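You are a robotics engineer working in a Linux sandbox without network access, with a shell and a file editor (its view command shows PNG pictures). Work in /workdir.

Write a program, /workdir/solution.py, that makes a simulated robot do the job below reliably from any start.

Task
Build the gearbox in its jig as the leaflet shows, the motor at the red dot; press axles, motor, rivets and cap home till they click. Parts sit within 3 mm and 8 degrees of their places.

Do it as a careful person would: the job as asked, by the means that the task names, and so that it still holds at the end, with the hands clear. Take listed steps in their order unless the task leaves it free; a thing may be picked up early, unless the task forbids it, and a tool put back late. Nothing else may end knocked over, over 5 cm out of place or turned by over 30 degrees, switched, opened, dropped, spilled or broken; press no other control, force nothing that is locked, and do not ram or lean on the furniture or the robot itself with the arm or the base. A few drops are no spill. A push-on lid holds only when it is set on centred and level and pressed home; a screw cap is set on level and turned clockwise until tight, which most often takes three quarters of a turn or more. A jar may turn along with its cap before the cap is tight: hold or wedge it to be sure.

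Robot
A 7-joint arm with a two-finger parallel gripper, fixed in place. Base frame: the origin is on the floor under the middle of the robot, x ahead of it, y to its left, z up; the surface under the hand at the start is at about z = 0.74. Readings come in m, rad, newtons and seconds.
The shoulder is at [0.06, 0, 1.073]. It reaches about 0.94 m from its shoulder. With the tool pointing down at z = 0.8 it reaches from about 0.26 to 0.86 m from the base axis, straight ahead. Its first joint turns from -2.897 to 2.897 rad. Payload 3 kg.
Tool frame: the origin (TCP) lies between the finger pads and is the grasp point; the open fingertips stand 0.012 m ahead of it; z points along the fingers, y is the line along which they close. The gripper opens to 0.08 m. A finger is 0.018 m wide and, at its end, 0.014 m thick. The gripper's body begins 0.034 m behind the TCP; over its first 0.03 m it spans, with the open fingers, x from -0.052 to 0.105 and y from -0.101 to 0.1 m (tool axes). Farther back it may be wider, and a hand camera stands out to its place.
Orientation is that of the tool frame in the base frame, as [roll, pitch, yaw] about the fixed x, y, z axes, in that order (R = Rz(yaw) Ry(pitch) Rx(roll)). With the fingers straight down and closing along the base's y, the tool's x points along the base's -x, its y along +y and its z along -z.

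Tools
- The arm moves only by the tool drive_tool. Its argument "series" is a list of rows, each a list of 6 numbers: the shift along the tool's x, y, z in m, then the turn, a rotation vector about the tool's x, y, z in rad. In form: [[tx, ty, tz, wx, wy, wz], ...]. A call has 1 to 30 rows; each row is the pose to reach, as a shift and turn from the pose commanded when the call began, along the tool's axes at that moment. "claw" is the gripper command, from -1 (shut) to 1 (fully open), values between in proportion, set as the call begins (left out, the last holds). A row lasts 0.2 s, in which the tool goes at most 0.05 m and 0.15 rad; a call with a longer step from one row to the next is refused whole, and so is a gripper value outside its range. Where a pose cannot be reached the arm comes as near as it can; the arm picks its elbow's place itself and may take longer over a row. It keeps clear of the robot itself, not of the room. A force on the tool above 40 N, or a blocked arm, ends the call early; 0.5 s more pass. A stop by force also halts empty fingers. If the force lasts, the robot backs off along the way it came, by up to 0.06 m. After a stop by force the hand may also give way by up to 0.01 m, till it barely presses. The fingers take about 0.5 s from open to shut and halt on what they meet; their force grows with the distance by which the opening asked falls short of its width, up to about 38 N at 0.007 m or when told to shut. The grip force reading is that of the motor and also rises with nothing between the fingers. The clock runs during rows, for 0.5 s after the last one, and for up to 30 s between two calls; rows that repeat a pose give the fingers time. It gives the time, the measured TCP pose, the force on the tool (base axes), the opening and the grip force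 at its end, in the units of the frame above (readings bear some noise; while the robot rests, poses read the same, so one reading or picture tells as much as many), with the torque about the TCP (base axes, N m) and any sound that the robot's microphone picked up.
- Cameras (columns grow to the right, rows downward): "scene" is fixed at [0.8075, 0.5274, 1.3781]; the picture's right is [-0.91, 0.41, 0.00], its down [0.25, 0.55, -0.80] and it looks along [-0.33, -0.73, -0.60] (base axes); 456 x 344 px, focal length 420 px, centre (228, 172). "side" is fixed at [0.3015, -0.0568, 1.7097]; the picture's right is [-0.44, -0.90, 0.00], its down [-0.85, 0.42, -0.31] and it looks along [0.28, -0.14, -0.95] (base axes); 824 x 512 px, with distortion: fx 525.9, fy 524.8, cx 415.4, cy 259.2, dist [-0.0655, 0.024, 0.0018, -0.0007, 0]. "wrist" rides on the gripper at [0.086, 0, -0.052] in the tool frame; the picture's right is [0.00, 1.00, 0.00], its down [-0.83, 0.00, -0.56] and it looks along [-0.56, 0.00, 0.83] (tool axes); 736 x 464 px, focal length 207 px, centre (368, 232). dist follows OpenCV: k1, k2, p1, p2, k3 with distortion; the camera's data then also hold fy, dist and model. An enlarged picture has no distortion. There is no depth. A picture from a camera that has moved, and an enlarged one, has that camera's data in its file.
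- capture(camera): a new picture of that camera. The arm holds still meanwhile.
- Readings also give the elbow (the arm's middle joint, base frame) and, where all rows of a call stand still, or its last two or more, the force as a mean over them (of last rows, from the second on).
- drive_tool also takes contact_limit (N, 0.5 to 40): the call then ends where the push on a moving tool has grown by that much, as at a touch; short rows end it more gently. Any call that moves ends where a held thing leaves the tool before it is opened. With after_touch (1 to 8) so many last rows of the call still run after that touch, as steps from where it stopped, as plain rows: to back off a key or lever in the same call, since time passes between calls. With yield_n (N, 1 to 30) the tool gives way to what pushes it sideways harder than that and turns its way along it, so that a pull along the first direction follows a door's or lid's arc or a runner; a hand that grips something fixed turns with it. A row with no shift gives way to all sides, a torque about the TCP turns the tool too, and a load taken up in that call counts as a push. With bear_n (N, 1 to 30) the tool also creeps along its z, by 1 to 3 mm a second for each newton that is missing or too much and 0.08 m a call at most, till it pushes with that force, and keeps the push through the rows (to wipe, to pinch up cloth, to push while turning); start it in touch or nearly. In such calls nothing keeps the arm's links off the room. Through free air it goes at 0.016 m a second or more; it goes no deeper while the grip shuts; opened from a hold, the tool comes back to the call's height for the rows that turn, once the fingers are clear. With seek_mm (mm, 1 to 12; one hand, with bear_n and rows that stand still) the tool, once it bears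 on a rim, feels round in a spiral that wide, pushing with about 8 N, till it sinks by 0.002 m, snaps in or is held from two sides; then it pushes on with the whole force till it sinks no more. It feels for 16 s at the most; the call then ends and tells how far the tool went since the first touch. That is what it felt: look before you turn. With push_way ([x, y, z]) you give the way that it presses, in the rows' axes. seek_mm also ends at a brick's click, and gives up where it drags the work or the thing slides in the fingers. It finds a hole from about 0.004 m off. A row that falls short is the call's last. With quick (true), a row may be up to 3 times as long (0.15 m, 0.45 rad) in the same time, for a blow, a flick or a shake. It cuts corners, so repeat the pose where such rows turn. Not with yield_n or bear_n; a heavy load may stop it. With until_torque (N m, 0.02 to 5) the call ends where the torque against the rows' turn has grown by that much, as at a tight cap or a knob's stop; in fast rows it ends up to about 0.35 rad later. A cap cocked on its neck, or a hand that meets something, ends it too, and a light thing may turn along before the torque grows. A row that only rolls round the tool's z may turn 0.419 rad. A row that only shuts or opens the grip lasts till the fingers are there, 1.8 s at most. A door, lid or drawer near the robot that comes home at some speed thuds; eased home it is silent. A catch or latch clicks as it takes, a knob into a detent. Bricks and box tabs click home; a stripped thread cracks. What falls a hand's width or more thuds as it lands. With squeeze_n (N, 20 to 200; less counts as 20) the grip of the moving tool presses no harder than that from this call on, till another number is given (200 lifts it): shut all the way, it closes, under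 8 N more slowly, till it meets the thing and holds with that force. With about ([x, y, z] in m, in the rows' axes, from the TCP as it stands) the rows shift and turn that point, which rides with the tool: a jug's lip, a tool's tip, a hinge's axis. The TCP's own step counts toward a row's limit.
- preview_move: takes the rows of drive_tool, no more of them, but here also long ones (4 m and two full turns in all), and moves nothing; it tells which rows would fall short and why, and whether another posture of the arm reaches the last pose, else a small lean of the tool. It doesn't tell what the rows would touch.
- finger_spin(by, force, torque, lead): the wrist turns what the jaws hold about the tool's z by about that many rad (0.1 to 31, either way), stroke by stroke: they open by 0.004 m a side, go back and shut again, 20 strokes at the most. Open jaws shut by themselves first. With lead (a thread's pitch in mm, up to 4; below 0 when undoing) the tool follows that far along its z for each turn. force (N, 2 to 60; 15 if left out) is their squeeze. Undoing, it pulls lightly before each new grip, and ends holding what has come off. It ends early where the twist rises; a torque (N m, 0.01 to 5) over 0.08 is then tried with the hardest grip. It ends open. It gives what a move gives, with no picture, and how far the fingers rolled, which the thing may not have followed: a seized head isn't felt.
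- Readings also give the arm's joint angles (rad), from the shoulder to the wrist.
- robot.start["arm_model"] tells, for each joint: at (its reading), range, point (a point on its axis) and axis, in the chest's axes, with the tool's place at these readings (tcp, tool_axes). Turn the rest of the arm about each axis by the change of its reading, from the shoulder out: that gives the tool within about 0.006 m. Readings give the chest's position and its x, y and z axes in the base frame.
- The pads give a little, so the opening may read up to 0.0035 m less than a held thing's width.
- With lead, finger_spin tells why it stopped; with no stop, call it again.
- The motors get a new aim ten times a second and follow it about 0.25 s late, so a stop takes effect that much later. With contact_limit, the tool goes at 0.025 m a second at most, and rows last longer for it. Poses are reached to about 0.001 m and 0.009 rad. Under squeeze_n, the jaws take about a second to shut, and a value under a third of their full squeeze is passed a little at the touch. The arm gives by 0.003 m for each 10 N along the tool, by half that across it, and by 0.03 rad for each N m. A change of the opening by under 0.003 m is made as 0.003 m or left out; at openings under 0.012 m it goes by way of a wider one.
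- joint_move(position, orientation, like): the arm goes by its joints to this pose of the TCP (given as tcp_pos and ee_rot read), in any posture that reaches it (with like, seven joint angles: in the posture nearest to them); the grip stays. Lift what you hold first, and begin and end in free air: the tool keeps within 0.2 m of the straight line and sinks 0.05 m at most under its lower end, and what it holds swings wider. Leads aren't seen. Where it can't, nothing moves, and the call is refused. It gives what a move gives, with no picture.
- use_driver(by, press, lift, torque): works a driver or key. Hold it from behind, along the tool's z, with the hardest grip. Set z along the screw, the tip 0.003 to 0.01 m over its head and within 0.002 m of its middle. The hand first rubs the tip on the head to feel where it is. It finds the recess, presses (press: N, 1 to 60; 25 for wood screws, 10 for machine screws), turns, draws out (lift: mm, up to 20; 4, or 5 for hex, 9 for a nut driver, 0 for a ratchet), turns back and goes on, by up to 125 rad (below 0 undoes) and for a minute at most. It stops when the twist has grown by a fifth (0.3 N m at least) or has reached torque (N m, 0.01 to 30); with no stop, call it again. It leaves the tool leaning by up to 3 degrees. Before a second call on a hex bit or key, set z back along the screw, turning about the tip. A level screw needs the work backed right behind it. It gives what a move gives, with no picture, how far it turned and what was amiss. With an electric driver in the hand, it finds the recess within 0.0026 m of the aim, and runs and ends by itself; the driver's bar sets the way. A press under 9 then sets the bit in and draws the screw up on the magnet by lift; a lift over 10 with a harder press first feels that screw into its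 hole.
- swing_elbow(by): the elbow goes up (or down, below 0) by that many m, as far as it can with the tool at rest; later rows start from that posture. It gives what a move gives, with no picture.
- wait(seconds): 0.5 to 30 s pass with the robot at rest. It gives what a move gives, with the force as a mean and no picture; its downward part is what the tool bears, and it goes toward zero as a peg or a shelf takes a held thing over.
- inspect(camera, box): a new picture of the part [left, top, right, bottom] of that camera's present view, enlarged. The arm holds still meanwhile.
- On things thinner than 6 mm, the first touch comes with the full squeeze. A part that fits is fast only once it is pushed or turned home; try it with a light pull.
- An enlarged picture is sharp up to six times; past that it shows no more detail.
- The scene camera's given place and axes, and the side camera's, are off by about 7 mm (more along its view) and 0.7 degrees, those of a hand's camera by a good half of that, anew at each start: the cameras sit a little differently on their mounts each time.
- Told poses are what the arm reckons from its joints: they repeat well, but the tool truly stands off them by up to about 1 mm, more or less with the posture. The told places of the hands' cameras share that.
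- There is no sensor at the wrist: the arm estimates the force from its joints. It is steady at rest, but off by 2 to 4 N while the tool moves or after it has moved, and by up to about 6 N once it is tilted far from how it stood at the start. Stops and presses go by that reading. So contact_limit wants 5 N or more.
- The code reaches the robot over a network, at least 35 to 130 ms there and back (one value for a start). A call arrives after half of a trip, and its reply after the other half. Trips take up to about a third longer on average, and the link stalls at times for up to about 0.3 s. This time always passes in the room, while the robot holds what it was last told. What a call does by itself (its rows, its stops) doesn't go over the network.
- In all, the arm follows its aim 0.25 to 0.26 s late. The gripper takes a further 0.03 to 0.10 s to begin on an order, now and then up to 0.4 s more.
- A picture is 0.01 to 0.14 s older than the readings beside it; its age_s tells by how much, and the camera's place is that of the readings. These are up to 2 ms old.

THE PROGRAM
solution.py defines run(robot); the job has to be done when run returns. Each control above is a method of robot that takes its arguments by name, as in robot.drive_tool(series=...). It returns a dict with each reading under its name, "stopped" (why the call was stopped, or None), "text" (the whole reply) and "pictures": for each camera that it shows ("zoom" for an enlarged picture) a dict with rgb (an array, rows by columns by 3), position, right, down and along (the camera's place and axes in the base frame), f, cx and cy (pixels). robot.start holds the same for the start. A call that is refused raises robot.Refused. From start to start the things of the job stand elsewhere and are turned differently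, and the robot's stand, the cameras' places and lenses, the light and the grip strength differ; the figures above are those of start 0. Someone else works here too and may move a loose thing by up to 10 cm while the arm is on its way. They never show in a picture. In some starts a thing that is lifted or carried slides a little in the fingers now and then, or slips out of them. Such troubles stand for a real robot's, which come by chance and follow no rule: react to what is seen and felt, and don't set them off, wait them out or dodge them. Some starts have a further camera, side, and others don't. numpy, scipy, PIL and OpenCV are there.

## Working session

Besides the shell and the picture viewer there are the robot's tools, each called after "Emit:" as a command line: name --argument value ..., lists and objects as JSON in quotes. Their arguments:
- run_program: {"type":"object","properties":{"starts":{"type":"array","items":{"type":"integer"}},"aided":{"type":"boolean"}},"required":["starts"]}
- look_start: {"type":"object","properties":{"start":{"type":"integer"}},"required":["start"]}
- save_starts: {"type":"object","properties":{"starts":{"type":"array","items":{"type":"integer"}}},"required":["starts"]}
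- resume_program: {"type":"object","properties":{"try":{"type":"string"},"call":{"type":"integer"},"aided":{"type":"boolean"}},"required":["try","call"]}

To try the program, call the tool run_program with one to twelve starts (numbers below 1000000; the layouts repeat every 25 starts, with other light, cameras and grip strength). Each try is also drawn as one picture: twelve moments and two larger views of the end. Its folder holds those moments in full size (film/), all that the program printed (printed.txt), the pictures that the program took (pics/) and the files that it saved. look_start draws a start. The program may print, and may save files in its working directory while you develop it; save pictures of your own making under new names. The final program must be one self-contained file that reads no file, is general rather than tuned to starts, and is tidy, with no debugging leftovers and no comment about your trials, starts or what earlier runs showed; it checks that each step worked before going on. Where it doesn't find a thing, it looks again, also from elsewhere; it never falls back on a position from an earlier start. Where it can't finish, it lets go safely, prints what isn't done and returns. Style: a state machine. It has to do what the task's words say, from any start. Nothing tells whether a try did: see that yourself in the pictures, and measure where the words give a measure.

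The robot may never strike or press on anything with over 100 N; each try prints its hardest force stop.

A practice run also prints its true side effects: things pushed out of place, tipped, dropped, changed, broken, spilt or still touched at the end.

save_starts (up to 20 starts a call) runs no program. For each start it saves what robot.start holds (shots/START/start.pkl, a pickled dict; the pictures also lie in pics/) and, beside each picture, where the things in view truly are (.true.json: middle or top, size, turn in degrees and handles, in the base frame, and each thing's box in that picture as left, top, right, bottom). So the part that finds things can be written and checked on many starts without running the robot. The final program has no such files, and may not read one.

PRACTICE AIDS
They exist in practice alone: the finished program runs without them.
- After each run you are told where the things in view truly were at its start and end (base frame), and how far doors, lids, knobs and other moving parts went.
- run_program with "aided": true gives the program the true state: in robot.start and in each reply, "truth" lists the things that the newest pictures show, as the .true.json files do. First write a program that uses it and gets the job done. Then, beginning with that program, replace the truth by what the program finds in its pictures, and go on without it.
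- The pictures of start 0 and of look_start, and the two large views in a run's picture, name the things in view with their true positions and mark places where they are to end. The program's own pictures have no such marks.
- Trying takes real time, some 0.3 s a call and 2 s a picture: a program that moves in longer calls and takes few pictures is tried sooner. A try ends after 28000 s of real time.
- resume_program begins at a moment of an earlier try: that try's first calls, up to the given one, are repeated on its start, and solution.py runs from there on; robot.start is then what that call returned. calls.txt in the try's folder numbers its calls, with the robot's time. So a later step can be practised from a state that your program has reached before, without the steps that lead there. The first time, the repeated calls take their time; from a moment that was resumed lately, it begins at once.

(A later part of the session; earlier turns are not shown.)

```bash
cd /workdir && cat src/e_arm.py src/g_eyes.py; sed -n 316,355p src/j_job.py
```

```text
# ---------------------------------------------------------------- the arm

DOWN = np.diag([-1.0, 1.0, -1.0])
HALF_BALL = np.vstack([circle(8), circle(6) * 0.7 - 0.7 * EZ, -EZ])


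def turn_matrices(axis, angles):
    K = np.cross(np.eye(3), axis)
    return np.eye(3) + np.sin(angles)[:, None, None] * K + (1 - np.cos(angles))[:, None, None] * (K @ K)


def tool_axes(yaw, lean=(0.0, 0.0, 0.0)):
    """The fingers point down, with the camera on the side of -x turned by yaw; then the tool turns by lean."""
    return rot(lean) @ rot(EZ * yaw) @ DOWN


def yaw_and_lean(R):
    across = np.cross(-EZ, R[:3, 2])
    lean = unit(across) * angle_between(-EZ, R[:3, 2])
    return heading(rot(-lean) @ R[:3, :3] @ DOWN), lean


class Kinematics:
    """The arm's joints, from the model that the robot gives of itself."""

    def __init__(self, start):
        model = start["arm_model"]
        chest = pose(start["chest position"], np.array(start["chest axes"]).T)
        self.rest = np.array(model["at"])
        self.limits = np.array(model["range"])
        self.points = apply(chest, model["point"])
        self.axes = unit(np.array(model["axis"]) @ chest[:3, :3].T)
        self.tool = chest @ pose(model["tcp"], Rotation.from_matrix(np.array(model["tool_axes"]).T).as_matrix())
        self.shoulder = self.points[0]

    def forward(self, q):
        """The tool's axes and place, and each joint's point and axis, for rows of joint angles."""
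        R, p = np.tile(np.eye(3), (len(q), 1, 1)), np.zeros((len(q), 3))
        points, axes = [], []
        for point, axis, angles in zip(self.points, self.axes, (q - self.rest).T):
            points.append(R @ point + p)
            axes.append(R @ axis)
            R = R @ turn_matrices(axis, angles)
            p = points[-1] - R @ point
        return R @ self.tool[:3, :3], R @ self.tool[:3, 3] + p, np.stack(points, 1), np.stack(axes, 1)

    def bearing(self, p):
        return np.arctan2(p[..., 1] - self.shoulder[1], p[..., 0] - self.shoulder[0])

    def wrist_skin(self, q):
        """Points on the wrist and the forearm's end, which bulges to one side, for rows of joint angles.

        Rather than roll the forearm far, the arm may swing its elbow; the bulge can then come to lie lowest.
        """
        R, p, points, axes = self.forward(q)
        wrist, along = points[:, 5], R[:, :, 2]
        downhill = unit(along * along[:, 2:] - EZ + 1e-6) * (np.abs(q[:, 4:5]) > 1.2)
        balls = [(wrist + t * (points[:, 3] - wrist), 75) for t in (0.0, 0.25, 0.5)]
        balls += [(wrist + 0.085 * axes[:, 5], 52), (p - 0.207 * along + 0.122 * downhill, 46)]
        return np.concatenate([centre[:, None] + radius * MM * HALF_BALL for centre, radius in balls], 1)

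    def solve(self, goals):
        """Joint angles with the elbow up, and their least distance from a limit."""
        goals = np.asarray(goals)
        bearing = self.bearing(goals[:, :3, 3] - 0.2 * goals[:, :3, 2])
        q = np.tile([0.0, 0.5, 0.0, 1.7, 0.0, 0.95, 0.0], (len(goals), 1))
        q[:, 0] = bearing
        q[:, 6] = bearing - np.arctan2(-goals[:, 1, 0] - goals[:, 0, 1], goals[:, 1, 1] - goals[:, 0, 0])
        free = [0, 1, 3, 4, 5, 6]
        for _ in range(16):
            R, p, points, axes = self.forward(q)
            miss = np.hstack([goals[:, :3, 3] - p,
                              0.3 * Rotation.from_matrix(goals[:, :3, :3] @ R.transpose(0, 2, 1)).as_rotvec()])
            J = np.concatenate([np.cross(axes, p[:, None] - points), 0.3 * axes], 2)[:, free]
            step = np.linalg.solve(J @ J.transpose(0, 2, 1) + 1e-4 * np.eye(6), J @ miss[..., None])[..., 0]
            q[:, free] += step / np.maximum(1, np.abs(step).max(1, keepdims=True) / 0.4)
            q[:, 3] = np.maximum(q[:, 3], 0.5)
        middle = self.limits.mean(1)
        q = middle + wrap(q - middle)
        room = np.minimum(q - self.limits[:, 0], self.limits[:, 1] - q).min(1)
        room = np.minimum(room, q[:, 3] - 0.55)
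        return q, np.where(np.linalg.norm(miss, axis=1) < 1e-3, room, -1.0)


class Arm:
    """Moves the tool through poses in the base frame and keeps track of the pose that it aims at."""

    def __init__(self, robot):
        self.robot = robot
        self.joints = Kinematics(robot.start)
        self.reading = robot.start
        self.aim = self.pose
        self.doubt = 1.0        # the aim's variance as a share of one reading's
        self.asked = self.gap   # the opening that was last asked for
        self.clicked = False    # whether a part has snapped in since this was last cleared
        self.popped = False     # whether a part has come out of its snap since then
        self.blocked = False    # whether the last call ended with a link of the arm against something

    @property
    def pose(self):
        return pose(self.reading["tcp_pos"], Rotation.from_euler("xyz", self.reading["ee_rot"]).as_matrix())

    @property
    def gap(self):
        return self.reading["finger_gap"]

    def drive(self, poses, gap=None, loaded=False, **options):
        """One call through the poses; tells why it was stopped, if it was."""
        steps = [inv(self.aim) @ T for T in poses]
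        if gap is not None:
            self.asked = gap
            options["claw"] = float(np.clip(gap / 0.04 - 1, -1, 1))
        self.reading = self.robot.drive_tool(series=[[*S[:3, 3], *rotvec(S)] for S in steps], **options)
        for sound in re.findall("snap|click|pop", str(self.reading.get("heard"))):
            self.popped |= sound == "pop" and not self.clicked
            self.clicked = sound != "pop"
        stopped, now = self.reading["stopped"], self.pose
        self.blocked = "blocked" in str(stopped)
        pressed = loaded or "contact_limit" in options
        self.doubt += (distance(self.aim[:3, 3], poses[-1][:3, 3]) / 0.22) ** 2
        if not stopped and not pressed and self.off(poses[-1]) > 1:
            stopped = "fell short"
        if stopped:
            self.aim, self.doubt = now, 2.0
        elif pressed:
            self.aim = poses[-1]
        else:
            share = self.doubt / (self.doubt + 1)
            error = np.r_[now[:3, 3] - poses[-1][:3, 3], rotvec(now @ inv(poses[-1]))]
            self.aim, self.doubt = nudged(poses[-1], share * error), share + 0.03
        return stopped

    def off(self, T):
        """How far the tool stands from a pose, as a share of what is usual at most."""
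        now = self.pose
        return max(distance(now[:3, 3], T[:3, 3]) / (3 * MM), np.linalg.norm(rotvec(now @ inv(T))) / (1.5 * DEG))

    def follow(self, poses, **options):
        poses = [T for a, b in zip([self.aim, *poses], poses) for T in line_between(a, b, 0.045)]
        while poses:
            turned = np.cumsum([np.linalg.norm(rotvec(inv(a) @ b)) for a, b in zip([self.aim] + poses, poses)])
            count = min(30, int((turned < 2.8).sum()))
            stopped = self.drive(poses[:count], **options)
            if stopped:
                return stopped
            poses = line_between(self.aim, poses[count], 0.045) + poses[count + 1:] if poses[count:] else []
        return None

    def path(self, goals, speed=0.04):
        """Evenly timed poses from the present aim through the goals, setting off and arriving gently."""
        stations = [self.aim, *goals]
        q = self.joints.solve(stations)[0]
        q[0] = self.reading["joint angles"]
        knots = []
        for T, angles in zip(stations, q):
            yaw, lean = yaw_and_lean(T)
            unwound = angles[0] + angles[2] - angles[6]
            offset = T[:3, 3] - self.joints.shoulder
            knots.append([math.hypot(*offset[:2]), self.joints.bearing(T[:3, 3]), offset[2],
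                          unwound + wrap(yaw - unwound), *lean[:2]])
        knots = np.array(knots)
        change = np.diff(knots, axis=0)
        shift = np.hypot(np.hypot(change[:, 0], change[:, 2]), change[:, 1] * np.maximum(knots[1:, 0], knots[:-1, 0]))
        turn = np.abs(change[:, 3]) + np.linalg.norm(change[:, 4:], axis=1)
        rows = np.maximum(np.maximum(shift / speed, turn / 0.135), 1e-3)
        times = np.r_[0, np.cumsum(rows)]
        count = math.ceil(times[-1])
        even = np.linspace(0, times[-1], count + 1)
        eased = np.convolve(np.r_[0, even, times[-1], times[-1]], [0.25, 0.5, 0.25], "valid")
        poses = []
        for t in eased:
            reach, bearing, height, yaw, *lean = (np.interp(t, times, column) for column in knots.T)
            poses.append(pose(self.joints.shoulder + reach * direction(bearing) + height * EZ, tool_axes(yaw, (*lean, 0))))
        return poses

    def move(self, *goals, speed=0.04, rest=0, **options):
        poses = self.path(goals, speed)
        return self.follow(poses + poses[-1:] * rest, **options)

    def creep(self, goal, limit=8.0, step=1.0 * MM):
        """Goes straight to a pose in short rows; stops at a touch."""
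        return self.follow(line_between(self.aim, goal, step), contact_limit=limit)

    @property
    def contorted(self):
        """Whether the elbow has swung far out or the wrist has flipped over."""
        q = self.reading["joint angles"]
        return abs(q[2]) > 1.1 or q[5] < 0.05 and abs(q[4]) > 1.1

    @property
    def wrist_bend(self):
        """The turn of the tool that would straighten a wrist which is bent backward."""
        q = np.array([self.reading["joint angles"]])
        return self.joints.forward(q)[3][0, 5] * max(-q[0, 5], 0.0)

    def unwind(self, T):
        """Goes to a pose by the joints, into the usual posture. Tells whether it could."""
        try:
            self.reading = self.robot.joint_move(position=T[:3, 3].tolist(), like=self.joints.solve([T])[0][0].tolist(),
                                                 orientation=Rotation.from_matrix(T[:3, :3]).as_euler("xyz").tolist())
        except self.robot.Refused:
            return False
        self.aim, self.doubt = self.pose, 2.0
        return not self.reading["stopped"]

    def press(self, force, travel):
        """Presses down till it clicks, has gone so far or bears with the force; then takes the load off.

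        Under a load the tool gives way upward and outward, so the aim goes down and inward.
        """
        start, top, unloaded = self.aim, self.pose[2, 3], self.reading["force"][2]
        inward = -direction(self.joints.bearing(start[:3, 3]))
        depth = sunk = 0.0
        for _ in range(9):
            missing = force - (self.reading["force"][2] - unloaded)
            if missing < 1.5 or self.clicked or sunk > travel:
                break
            depths = depth + min(0.35 * missing, 4.0) * MM * np.array([0.3, 0.65, 1, 1])
            if self.drive([moved(start, 0.25 * (d - sunk) * inward - d * EZ) for d in depths], loaded=True):
                return top - self.pose[2, 3]
            depth, sunk = depths[-1], top - self.pose[2, 3]
        self.drive([moved(start, -sunk * EZ)] * 2, loaded=True)
        return sunk

    def grip(self, gap):
        return self.drive([self.aim], gap=gap, loaded=True)


# ---------------------------------------------------------------- the hand's camera

def finger_poses(tool, gap):
    return [tool @ pose((0, side * gap / 2, 0), np.column_stack([side * EY, EZ, side * EX])) for side in SIDES]


def finger_edges(gap):
    """The edges of the fingertips that show best, in the tool's frame."""
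    shape = Shape(0.5)
    for side, ends in itertools.product(SIDES, (
            ((8, 1.5, 10.3), (8, 12.5, 10.3)), ((8.75, 9.35, -5), (8.75, 9.35, 8)), ((8.75, 14.2, -5), (8.75, 14.15, 7)),
            ((8.75, 2, -5.5), (8.75, 8, -5.5)), ((-8.75, 1.5, -5.5), (-8.75, 7.5, -5.5)), ((7, 8.1, -5.5), (-7, 8.1, -5.5)))):
        shape.line(*((x, side * (y + gap / 2 / MM), z) for x, y, z in ends))
    return shape


class Eyes:
    """Takes pictures with the wrist camera and knows how that camera truly sits on the hand."""

    def __init__(self, robot, arm):
        self.robot, self.arm = robot, arm
        self.lens = View(robot.start["pictures"]["wrist"])
        self.mount = inv(arm.pose) @ self.lens.told
        self.fix = np.eye(4)
        self.gains = np.ones(3, np.float32)
        self.adopt(self.lens)

    def camera(self, tool):
        return tool @ self.mount @ self.fix

    def adopt(self, view):
        """Ties a view to the arm's reading, from which the camera's own told place stands off a little."""
        view.tool, view.gap = self.arm.pose, self.arm.gap
        view.told = view.tool @ self.mount
        view.hand = [(FINGER, T) for T in finger_poses(view.tool, view.gap)] + [(PALM, view.tool)]
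        return self.correct(view)

    def correct(self, view):
        view.pose = view.told @ self.fix
        view.gains = self.gains
        return view

    def look(self, points, margin=0.0):
        """An enlarged picture that shows the points with a margin (m) round them."""
        local = apply(inv(self.camera(self.arm.pose)), np.atleast_2d(points))
        pixels, size = self.lens.pixels(local) + 0.5, np.array(self.lens.size)
        span = np.ptp(pixels, axis=0) + 2 * margin * self.lens.f / np.median(local[:, 2])
        span = size * np.clip((span / size).max(), 1 / 6, 1)
        corner = np.clip((pixels.min(0) + pixels.max(0) - span) / 2, 0, size - span)
        reply = self.robot.inspect(camera="wrist", box=[*map(float, corner), *map(float, corner + span)])
        return self.adopt(View(reply["pictures"]["zoom"]))

    def look_down(self):
        """The part of the picture that is free of the hand."""
        width, height = self.lens.size
        box = np.array([0.206 * width, 0.037 * height, 0.794 * width, 0.625 * height])
        return self.adopt(View(self.robot.inspect(camera="wrist", box=box.tolist())["pictures"]["zoom"]))

    def look_at_fingers(self):
        view = self.look(np.vstack([apply(T, FINGER.blocks[0]) for T in finger_poses(self.arm.pose, self.arm.gap)]), 0.012)
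        view.hand = []
        return view

    def fit_place(self, views):
        """Finds the camera's place on the hand from the fingers in a narrow and a wide opening."""
        shapes = [finger_edges(view.gap) for view in views]

        def scene(x, count=len(views)):
            return [(v, s, v.tool, (), v.told @ pose(x, self.fix[:3, :3])) for v, s in zip(views[:count], shapes)]

        best = (self.fix[:3, 3], 0.0)
        for shift in sorted(itertools.product(range(-12, 13, 3), range(-12, 13, 3), (0, -8, 8)), key=np.linalg.norm):
            fit = fit_edges(lambda x: scene(x, 1), self.fix[:3, 3] + np.array(shift) * MM, [5 * MM] * 3, (2, 1.2, 0.7, 0.4))
            best = max(best, fit, key=second)
            if best[1] > 0.8:
                break
        self.fix[:3, 3], met = fit_edges(scene, best[0], [5 * MM] * 3, (1.5, 1, 0.6, 0.4, 0.25, 0.15))
        return met

    def fit_turn(self, views, things, widths):
        """Finds the camera's turn on the hand from things that lie flat, and corrects their poses."""
        def poses(x):
            return [nudged(thing.pose, np.r_[step[:3], 0, 0, step[3]]) for thing, step in zip(things, x[3:].reshape(-1, 4))]

        def scene(x):
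            fix = nudged(self.fix, np.r_[0, 0, 0, x[:3]])
            return [(v, thing.kind.shape, T, (), v.told @ fix) for thing, T in zip(things, poses(x)) for v in views]

        spread = np.r_[[0.5 * DEG] * 3, [8 * MM, 8 * MM, 4 * MM, 3 * DEG] * len(things)]
        x, met = fit_edges(scene, np.zeros(len(spread)), spread, widths)
        self.fix = nudged(self.fix, np.r_[0, 0, 0, x[:3]])
        for thing, T in zip(things, poses(x)):
            thing.pose = T
        for view in views:
            self.correct(view)
        return met

    def balance(self, views, board):
        """Sets the colour gains from the board's known colour."""
        points = grid(board.pose, (-140, 140), (-40, 30), 4, 6)
        seen = np.vstack([sample(v.rgb, v.project(points))[v.holds(v.project(points))] for v in views])
        self.gains[:] = BOARD_RGB / np.median(seen, axis=0)
        else:
            return State.FINISH
        views = self.scan(rough, self.tries["survey"])
        fingers = []
        for gap in (0.016, 0.07):
            arm.move(pose(at(rough, -150, -330, 90), arm.aim[:3, :3]), gap=gap, rest=3)
            fingers.append(eyes.look_at_fingers())
        eyes.fit_place(fingers)
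        for view in views:
            eyes.correct(view)
        _, rough = spot_board(views, rough, (-260, 260), (-200, 200), 3, 2)
        board = Thing(BOARD, fit_pose(views, BOARD, rough, (5, 5, 3, 0.01, 0.01, 2), (4, 2.5, 1.5))[0])
        met = eyes.fit_turn(views, [board], (2, 1.2, 0.8, 0.5))
        eyes.balance(views, board)
        jig_met, T = spot_slab(JIG, views, board.pose, [board])
        if min(met, jig_met) < 0.45:
            self.tries["survey"] += 1
            return State.SURVEY if self.tries["survey"] < 3 else State.FINISH
        jig = Thing(JIG, T)
        eyes.fit_place(fingers)
        eyes.fit_turn(views, [board, jig], (1, 0.6, 0.4, 0.3))
        self.bench = Bench(arm.joints, board, jig)
        self.bench.loose = [Thing(AXLE, board.pose @ pose(np.r_[place, HOLDERS[AXLE][1]] * MM)) for place in AXLE_CUPS]
        self.first_views = views
        self.take_stock(views, (5, 11, 17, 25))
        return State.CHOOSE

    def search(self):
        """Looks over the whole field again."""
        self.tries["search"] += 1
        if self.tries["search"] > MOST_SEARCHES:
            return State.FINISH
        self.take_stock(self.scan(self.bench.board.pose, self.tries["search"] - 1), (2, 7, 12, 18, 25, 33, 41, 50))
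        return State.CHOOSE

    def choose(self):
        """Takes the next part of the leaflet in turn, after whatever else lies on the jig.

        Before the case and before the plate it makes sure of every part, so that none is an unknown obstacle.
        Before the plate it also fetches what lies in a corner, as the plate may be needed to rake that out.
```

```bash
cd /workdir && cat src/f_plan.py; sed -n 258,321p src/h_find.py; sed -n 1,85p src/i_bench.py
```

```text
# ---------------------------------------------------------------- room for the hand

def skin(sections, spacing):
    """Points over a body whose sections across z are rectangles (z, x0, x1, y0, y1); the first one is its face."""
    sections = np.array(sections, float)
    points = []
    for i, (a, b) in enumerate(zip(sections, sections[1:])):
        for t in np.linspace(0, 1, math.ceil(abs(b[0] - a[0]) / (1.5 * spacing)) + 1)[min(i, 1):]:
            z, x0, x1, y0, y1 = a + t * (b - a)
            xs, ys = (np.linspace(lo, hi, math.ceil(abs(hi - lo) / spacing) + 1) for lo, hi in ((x0, x1), (y0, y1)))
            points += [(x, y, z) for x in xs for y in ys
                       if z == sections[0, 0] or x in (xs[0], xs[-1]) or y in (ys[0], ys[-1])]
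    return np.array(points) * MM


def finger_points(shut, opened):
    """The space that both fingers sweep between two openings (mm)."""
    inner, outer = shut / 2, opened / 2
    one = np.vstack([skin([(12, -9, 9, inner, outer + 14), (-2, -9, 9, inner, outer + 18)], 3.5),
                     skin([(-8, -10, 10, inner, outer + 21), (-20, -10.5, 10.5, inner, outer + 26)], 6)])
    return np.vstack([one, one * (1, -1, 1)])


BODY = np.vstack([
    skin([(-36, -20, 20, -98, 98), (-50, -22, 22, -102, 102)], 11),
    skin([(-70, -26, 26, -104, 104), (-126, -33, 33, -104, 104)], 26),
    skin([(-45, -52, -20, -19, 19), (-85, -52, -20, -19, 19)], 11),
    skin([(-49, 86, 93, -14, 14), (-59, 72, 105, -14, 14), (-72, 70, 111, -14, 14), (-90, 50, 100, -14, 14)], 11),
    *(circle(14) * 58 * MM - EZ * depth * MM for depth in range(120, 300, 35))])
SIGHT = np.linspace((25, 0, -8), (80, 0, -48), 10) * MM     # from the camera to the fingers


class Relief:
    """The height of everything round a place, widened by each of some margins."""

    def __init__(self, heights, origin, cell, margins):
        self.origin, self.cell = origin, cell
        self.maps = [cv2.dilate(heights, disc(margin * MM / cell)) for margin in margins]

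    def room(self, points):
        """For each margin, by how much the rows of points stay above everything."""
        cells = ((points[..., :2] - self.origin) / self.cell + 0.5).astype(np.int32).clip(0, len(self.maps[0]) - 1)
        index = cells[..., 1] * len(self.maps[0]) + cells[..., 0]
        return [(points[..., 2] - heights.ravel()[index]).min(-1) for heights in self.maps]

    def skim(self, tools, load, floor):
        """A row of poses, raised or lowered to pass just over everything: a part that slips must not fall far."""
        points = carried(tools, load)
        room = np.minimum(self.room(points)[-1] - 11 * MM, points[..., 2].min(1) - floor - 25 * MM)
        room[[0, -1]] = np.minimum(room[[0, -1]], 0)
        apart = np.abs(np.subtract.outer(*[np.arange(len(tools))] * 2))
        heights = (tools[:, 2, 3] - room - np.maximum(apart - 1, 0) * 10 * MM).max(1)
        return [moved(T, EZ * (height - T[2, 3])) for T, height in zip(tools, heights)]


def carried(tools, points):
    return points.astype(np.float32) @ tools[:, :3, :3].transpose(0, 2, 1).astype(np.float32) + \
        tools[:, None, :3, 3].astype(np.float32)


class Site:
    """Rates poses of the tool near one place: how well the arm reaches them and how much room the hand has."""

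    def __init__(self, joints, near, far, failed):
        self.joints, self.near, self.far, self.failed = joints, near, far, failed

    def reach(self, tools):
        keys = np.round(np.hstack([tools[:, :3, 3] / (8 * MM), tools[:, :3, 1:3].reshape(-1, 6) * 40]))
        _, chosen, back = np.unique(keys, axis=0, return_index=True, return_inverse=True)
        q, room = self.joints.solve(tools[chosen])
        cost = (np.maximum(0.35 - room, 0) / 0.25) ** 2 + (np.maximum(np.abs(q[:, 4]) - 1.7, 0) / 0.5) ** 2
        return np.where((room > 0.06) & (self.far.room(self.joints.wrist_skin(q))[0] > 0), cost, np.inf)[back.ravel()]

    def body(self, tools):
        tight, wide = self.far.room(carried(tools, BODY))
        cost = 0.4 * (wide < 2.4 * MM) + 0.4 * np.maximum(1 - tight / (8 * MM), 0)
        cost += 1.5 * (self.far.room(carried(tools, SIGHT))[0] < 0)
        return np.where(tight > 2.4 * MM, cost, np.inf)

    def fingers(self, tools, points):
        rooms = np.array(self.near.room(carried(tools, points))) < 0.6 * MM
        return np.where(rooms[0], np.inf, 0.8 * rooms[1] + 0.3 * rooms[2])

    def aloft(self, tools, points):
        return np.where(self.far.room(carried(tools, points))[1] > 10 * MM, 0.0, np.inf)

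    def rate(self, tools, points, aloft=False):
        shape = tools.shape[:-2]
        tools = tools.reshape(-1, 4, 4)
        tilt = np.arccos(np.clip(-tools[:, 2, 2], -1, 1))
        bearing = self.joints.bearing(tools[:, :3, 3])
        turned = 1 + tools[:, 0, 0] * np.cos(bearing) + tools[:, 1, 0] * np.sin(bearing)
        cost = np.where(tilt < 60 * DEG, 0.6 * (tilt / (30 * DEG)) ** 2 + 0.12 * turned, np.inf)
        for T in self.failed:
            near = np.linalg.norm(tools[:, :3, 3] - T[:3, 3], axis=1) < 0.045
            cost += 2.5 * near * ((tools[:, :3, :3] * T[:3, :3]).sum((1, 2)) > 1 + 2 * math.cos(20 * DEG))
        for test in (self.reach, self.body, lambda rows: (self.aloft if aloft else self.fingers)(rows, points)):
            left = np.isfinite(cost)
            if left.any():
                cost[left] += test(tools[left])
        return cost.reshape(shape)


# ---------------------------------------------------------------- grasps

OPENING = 6.0           # by how many mm the fingers stand wider than a part
LEANS = np.array([0, 4, 8, 12, 16, 20, 25, 30, 34, 38, 42, 45, 48, 50, 52]) * DEG
PAD_CORNERS = np.array([(x, 0, z) for x in (-9, 9) for z in (12, -6)]) * MM


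@dataclass
class Grasp:
    cost: float
    tool: np.ndarray        # where the tool takes the part
    part: np.ndarray        # the part's pose at that moment
    width: float
    rough: bool = False         # good only to move the part to a free spot
    goal: object = None
    spot: np.ndarray = None     # the part's pose when it is let go, or set down to rake
    end: np.ndarray = None      # its pose when it has raked


def tilt_of(T):
    return angle_between(T[:3, 2], EZ)


def spins(centre, count):
    """Turns about the upright line through a point."""
    return np.array([pose(centre) @ flat_pose(0, 0, 0, a) @ pose(-centre) for a in np.arange(count) * 2 * math.pi / count])


def settled(kind, T, within=5):
    """A part's pose, stood plumb where it is so within some degrees; a round one with its y level."""
    middle, axis = at(T, z=kind.height / 2), T[:3, 2]
    if abs(axis[2]) > math.cos(within * DEG) and not kind.length:
        axis = EZ * np.sign(axis[2])
    return pose(middle - axis * kind.height / 2 * MM, frame_along(axis, -EZ if kind.round else T[:3, 0]))


def lies_thin(kind, T):
    """Whether the fingers have to touch the ground to get hold of a part."""
    return kind is AXLE and abs(T[2, 2]) < 0.2


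def closings(kind, T):
    """The ways to close on a part: direction, width, the points that the pads may meet, their weight, a cost."""
    zs = np.arange(kind.band[0] + 0.25, kind.band[1], 0.5)
    line = np.outer(zs, EZ) * MM
    share = 0.5 / min(9.0, kind.band[1] - kind.band[0])
    plumb = abs(T[2, 2]) > math.cos(5 * DEG)
    if kind.length:
        strip = np.vstack([line + EX * x * MM for x in np.arange(-kind.length / 2, kind.length / 2, 2)])
        ways = [(T[:3, 1], kind.width, strip, share / 8, 0.0)]
    elif kind is MOTOR and plumb:
        ways = [(T[:3, :3] @ direction(a * DEG), 20, line, share, c) for a, c in ((90, 0.0), (65, 0.4), (115, 0.4))]
        ways.append((T[:3, 0], 14.5, line, share, 0.2))
    elif kind is MOTOR:
        across = unit(np.cross(EZ, T[:3, 2]))
        ways = [(across, 20, line, share, 0.0) if abs(across @ T[:3, 1]) > 0.75 else (T[:3, 0], 14.5, line, share, 0.3)]
    elif lies_thin(kind, T):
        ways = [(T[:3, 1], kind.width, line - 1.2 * MM * EX, 4 * share, 0.0)]
    else:
        ways = [(T[:3, 1], kind.width, line, share, 0.0)]
    if abs(T[2, 2]) < 0.35 and not kind.length and not kind.shelf and kind is not AXLE:
        face = np.vstack([circle(12) * r * MM for r in (0.6, 1.4)]) + EZ * kind.height / 2 * MM
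        ways.append((T[:3, 2], kind.height, face, 1 / 24, 1.5))
    if kind.round and plumb:
        return ways
    return [(side * way[0], *way[1:]) for way in ways for side in SIDES]


def holds(kind, T, closing, patch, weight, least=0.25):
    """Poses of the tool that close along one direction on a part, and the cost of each for its grip."""
    patch = apply(T, patch)
    middle = patch.mean(0)
    base = frame_along(np.cross(np.cross(closing, -EZ), closing), np.cross(closing, -EZ))
    ahead, down = base[:, 0], base[:, 2]
    lowest = (apply(T, kind.shape.corners) @ down).max()
    if kind.shelf and T[2, 2] > 0.99:
        lowest = at(T, z=kind.shelf) @ down
    span = np.abs((patch - middle) @ ahead).max() / MM
    shifts = np.arange(-60, 61, 10.0) if kind.length else np.arange(-24, 24.1, 1.5)
    shifts = shifts[np.abs(shifts) < span + (0 if kind.length else 7)]
    rises = np.r_[-4, -2, 0.8, 1.6, 2.6, 4, 5.5, 7, 8.5, np.arange(10, 28, 2)]
    tools = []
    for lean in np.r_[-LEANS[:0:-1], LEANS]:
        R = base @ rot(EY * lean)
        corners = PAD_CORNERS @ R.T
        centre = R @ np.array([-5.5 * np.sin(2 * lean), 0, 7]) * MM
        for shift, rise in itertools.product(shifts, rises):
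            depth = lowest - rise * MM - (corners @ down).max() - middle @ down
            tools.append(pose(middle + ahead * (shift * MM - centre @ ahead) + down * depth, R))
    tools = np.array(tools)
    seen = np.einsum("hpi,hij->hpj", patch - tools[:, None, :3, 3], tools[:, :3, :3]) / MM
    inside = np.minimum(np.minimum(9 - np.abs(seen[..., 0]), 12 - seen[..., 2]), seen[..., 2] + 6)
    cover = np.clip(inside / 2, 0, 1) * weight
    share = cover.sum(1)
    contact = (cover[..., None] * seen).sum(1) / np.maximum(share, 1e-9)[:, None]
    cost = 3 * (1 - np.minimum(share, 1)) ** 2 + 0.3 * (contact[:, 0] / 6) ** 2 + 0.2 * ((contact[:, 2] - 6) / 6) ** 2
    body = np.einsum("hpi,hij->hpj", apply(T, kind.shape.corners) - tools[:, None, :3, 3], tools[:, :3, :3]) / MM
    good = (share > least) & (body[..., 2].min(1) > -31)
    if kind.length:
        cost += (((tools[:, :3, 3] - middle) @ ahead) / (40 * MM)) ** 2
    if kind.shelf:
        good &= ((carried(tools, PAD_CORNERS) - T[:3, 3]) @ T[:3, 2]).min(1) > (kind.shelf + 0.6) * MM
    return tools[good], cost[good]


def ways_to_take(kind, T, site):
    """For each way of closing, the holds that have room, cheapest first."""
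    kind = WHEEL if kind is GEAR and T[2, 2] < -0.7 else kind
    T = settled(kind, T)
    turns = spins(T[:3, 3], 24 if kind.round and abs(T[2, 2]) > 0.9999 else 1)
    for closing, width, patch, weight, extra in closings(kind, T):
        tools, cost = holds(kind, T, closing, patch, weight)
        if len(tools):
            rated = site.rate(turns @ tools[:, None], finger_points(width, width + OPENING))
            cost = cost + extra + rated.min(1) + (closing[2] / 0.2) ** 2
            best = rated.argmin(1)
            order = [i for i in np.argsort(cost) if np.isfinite(cost[i])]
            yield [Grasp(cost[i], turns[best[i]] @ tools[i], turns[best[i]] @ T, width) for i in order]


def rough_ways(kind, T, site, slant):
    """Holds that leave the part's pose in the hand in doubt: the case by a post, a small part askew.

    The line along which the fingers close rises by slant (degrees), which gets the hand into a corner.
    """
    if kind is CASE and not slant:
        for place in POSTS:
            for grasps in ways_to_take(POST, T @ pose(np.r_[place, 0] * MM), site):
                yield [Grasp(g.cost, g.tool, T, g.width, True) for g in grasps]
    elif not kind.length and (slant or tilt_of(T) > 5 * DEG):
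        corners = apply(T, kind.shape.corners)
        corners = corners[kind.shape.corners[:, 2] > kind.shelf * MM] if kind.shelf and tilt_of(T) < 5 * DEG else corners
        for angle in np.arange(0, 360, 15) * DEG:
            closing = unit(direction(angle) + EZ * math.tan(slant * DEG))
            across = corners @ closing
            centre = at(T, z=kind.height / 2)
            centre[2] = max(centre[2], corners[:, 2].max() - 5 * MM) if slant else centre[2]
            centre += closing * ((across.max() + across.min()) / 2 - centre @ closing)
            patch = apply(inv(T), centre + np.array(list(itertools.product((-1, 1), repeat=3))) * MM)
            tools, cost = holds(kind, T, closing, patch, 1 / 8, 0.8)
            width = np.ptp(across) / MM
            if len(tools):
                cost = cost + site.rate(tools, finger_points(width, width + OPENING))
                yield [Grasp(cost[i], tools[i], T, width, True) for i in np.argsort(cost) if np.isfinite(cost[i])]


def cheapest_move(ways, goal, site, best=None):
    """The grasp, and the pose among a goal's, that together cost least, or else the best so far."""
    for grasps in ways:
        for start in range(0, len(grasps), 40):
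            batch = grasps[start:start + 40]
            if best and batch[0].cost + goal.costs.min() >= best.cost:
                break
            width = batch[0].width
            in_part = np.array([inv(g.part) @ g.tool for g in batch])
            fingers = finger_points(width, width + OPENING - 2)
            cost = site.rate(goal.poses @ in_part[:, None], fingers) + goal.costs
            if goal.ends is not None:
                cost += site.rate(goal.ends @ in_part[:, None], fingers)
            cost += np.array([g.cost for g in batch])[:, None]
            i, j = np.unravel_index(cost.argmin(), cost.shape)
            if cost[i, j] < (best.cost if best else np.inf):
                end = None if goal.ends is None else goal.ends[j]
                best = replace(batch[i], cost=cost[i, j], goal=goal, spot=goal.poses[j], end=end)
    return best
    best, before = max(map(fitted, starts[:4]), key=first), 0.0
    if best[0] < 0.75:
        best = max(best, *map(fitted, starts[4:10]), key=first)
    while max(before + 0.015, 0.3) < best[0] < 0.75:
        before, best = best[0], max(best, *map(fitted, neighbours(kind, best[1])), key=first)
    plumb = settled(kind, best[1], 15)
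    if kind is AXLE and abs(best[1][2, 2]) < 0.6:
        level = about_middle(kind, at(plumb, z=kind.height / 2), frame_along(plumb[:3, 2] * (1, 1, 0)))
        return max(best, fitted(level, 0.01, 0.07), key=first)
    return max(best, fitted(plumb, 0.01, 0.02), key=first) if abs(plumb[2, 2]) > 0.9999 else best


def likely_places(kind, views, board, others, levels, count):
    """The places where the views agree best on a part's colours."""
    colours = kind.shape.colours[0]
    masks = [evidence(view, colours, others).clip(0) for view in views]
    pinions = [evidence(view, kind.shape.colours[-1], others).clip(0) for view in views if kind is MOTOR]
    size = {AXLE: 1.5, GEAR: 12, OUTPUT: 12}.get(kind, 0.3 * min(kind.width, kind.height))
    maps = []
    for z in levels:
        share = shares(views, masks, grid(board, *FIELD, 1.5, z))
        score = cv2.GaussianBlur(share ** 2, (0, 0), size / 1.5) - 0.8 * cv2.GaussianBlur(share, (0, 0), kind.radius / MM)
        if pinions:
            brass = shares(views, pinions, grid(board, *FIELD, 1.5, z))
            score = np.maximum(score, cv2.GaussianBlur(brass ** 2, (0, 0), 1.5) - cv2.GaussianBlur(brass, (0, 0), 8))
        maps.append(score)
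    best, level = np.max(maps, 0), np.argmax(maps, 0)
    for _ in range(count):
        row, column = np.unravel_index(best.argmax(), best.shape)
        if best[row, column] < 0.05:
            return
        yield at(board, FIELD[0][0] + 1.5 * column, FIELD[1][0] + 1.5 * row, levels[level[row, column]])
        cv2.circle(best, (int(column), int(row)), round(kind.radius / MM / 1.5) + 1, 0, -1)


def nearest_views(views, point, count):
    shown = [view for view in views if view.holds(view.project(point), 15)]
    return sorted(shown, key=lambda view: distance(view.eye, point))[:count]


def find_parts(kind, count, views, board, others, levels, doubted, last_seen=None):
    """The likeliest parts of a small kind in views of the whole field, best first.

    Doubted places count for less, and so do those far from where a mislaid part was last seen.
    """
    found = []
    for place in likely_places(kind, views, board, others, levels, 2 * count + 8):
        near = nearest_views(views, place, 3)
        if near:
            score, T = identify(kind, place, near, others, board[2, 3], close=False)
            middle = at(T, z=kind.height / 2)
            doubts = (len(near) < 2) + sum(distance(middle, other) < kind.radius + 4 * MM for other in doubted)
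            covered = any(other.kind.width and other.hides(middle[None], middle + EZ)[0] for other in others)
            axis = apply(T, np.outer(np.linspace(0, kind.height * MM, 7), EZ))[None]
            weight = np.mean([sample(view.weight, view.project(axis)) for view in near])
            if last_seen is not None:
                weight *= 0.6 + 0.4 * math.exp(-(distance(middle[:2], last_seen[:2]) / 0.1) ** 2)
            if score > 0.15 and not covered:
                found.append(Thing(kind, T, min(score, 0.99) * weight * 0.55 ** doubts))
    chosen = []
    for part in sorted(found, key=lambda part: -part.score):
        if all(distance(part.middle, other.middle) > 1.1 * kind.radius for other in chosen):
            chosen.append(part)
    return chosen


# ---------------------------------------------------------------- the leaflet's steps and the bench

@dataclass(eq=False)
class Step:
    kind: Kind
    seat: tuple             # in mm from the middle of the case's underside
    entry: float            # the part is guided over so many mm above its seat
    lifts: tuple = (0,)     # the heights above its seat at which it may be let go
    clicks: bool = False


AXLE_TOP = 37
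STEPS = [
    Step(CASE, (0, 0, 0), 6),
    *(Step(AXLE, (x, 0, 4), top - 4, clicks=True) for x, top in zip(AXLE_X, BOSS_TOPS)),
    *(Step(GEAR, (x, 0, top), AXLE_TOP - top, (30 - top, 31.5 - top)) for x, top in zip(AXLE_X[:3], BOSS_TOPS)),
    Step(OUTPUT, (AXLE_X[3], 0, BOSS_TOPS[3]), AXLE_TOP - BOSS_TOPS[3], (7.5, 9)),
    Step(MOTOR, (MOTOR_X, 0, 8.75), 9, (0, 2, 4, 5.5), clicks=True),
    *(Step(kind, (x, 0, top + 7.5), AXLE_TOP - top - 7.5, (23 - top, 24.5 - top)) for kind, x, top in zip(SLEEVES, AXLE_X, BOSS_TOPS)),
    Step(PLATE, (0, 0, 34), 21),
    *(Step(RIVET, (x, y, 28), 9, (0, 2, 4), clicks=True) for x, y in POSTS),
    Step(ROLLER, (AXLE_X[3], 0, 37), 18, (0, 3, 6)),
    Step(CAP, (AXLE_X[3], 0, 49), 6, (0, 2), clicks=True)]

# What holds a part upright on the board: the places, the height of the part's underside, the guided depth.
HOLDERS = {AXLE: (AXLE_CUPS, 6, 11), RIVET: (RIVET_CUPS, 9, 9), MOTOR: ([MOTOR_RING], 10, 7)}
UPSIDE_DOWN = pose(R=DOWN)
RAKE = 80 * MM          # how far a part is drawn out of a corner
FAR = 0.79              # beyond this reach the hand has to lean


@dataclass(eq=False)
class Goal:
    """A place to bring a part to, with all the poses in which it may be let go there."""
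    name: str
    seat: np.ndarray
    entry: float
    poses: np.ndarray
    costs: np.ndarray
    ends: np.ndarray = None     # for raking, where it is drawn to from each pose


def alike_poses(kind, T, count=24):
    """The poses that a part cannot be told apart in."""
    turns = list(spins(np.zeros(3), count if kind.round else 2 if kind is MOTOR else 1))
    flips = [np.eye(4), pose(EZ * kind.height * MM, rot(EX * math.pi))][:1 + kind.flips]
    return [T @ turn @ flip for flip in flips for turn in turns]


def guided_goal(name, kind, seat, entry, lifts, cost):
    rows = [(moved(T, EZ * lift * MM), cost + 0.2 * (lift - lifts[0])) for lift in lifts for T in alike_poses(kind, seat)]
    return Goal(name, seat, entry * MM, *map(np.array, zip(*rows)))


class Bench:
    """What is known of where everything is."""

    def __init__(self, joints, board, jig):
        self.joints, self.board, self.jig = joints, board, jig
        self.fixtures = [board, jig]
        self.loose = []
        self.spares = {}        # for each kind, the next likeliest places of a part
        self.built = {}         # the part of each step that is done
        self.failed = []        # poses that the tool did not get to
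        self.clutter = None

    @property
    def floor(self):
        return self.board.pose[2, 3]

    def things(self, but=None):
        return [thing for thing in [*self.fixtures, *self.built.values(), *self.loose] if thing is not but]

    def missing(self):
        """How many parts of each kind are nowhere to be seen."""
        return Counter(step.kind for step in STEPS if step not in self.built) - Counter(part.kind for part in self.loose)

    def carries(self, part, slack, but=None):
        """Whether the bench or a known thing lies close under a part."""
        corners = np.vstack(part.blocks)
        low, high = corners.min(0) - slack, corners.max(0) + slack
        blocks = [block for thing in self.things(but) for block in thing.blocks]
        return low[2] < self.floor or any((block.max(0) > low).all() and (block.min(0) < high).all() for block in blocks)
```

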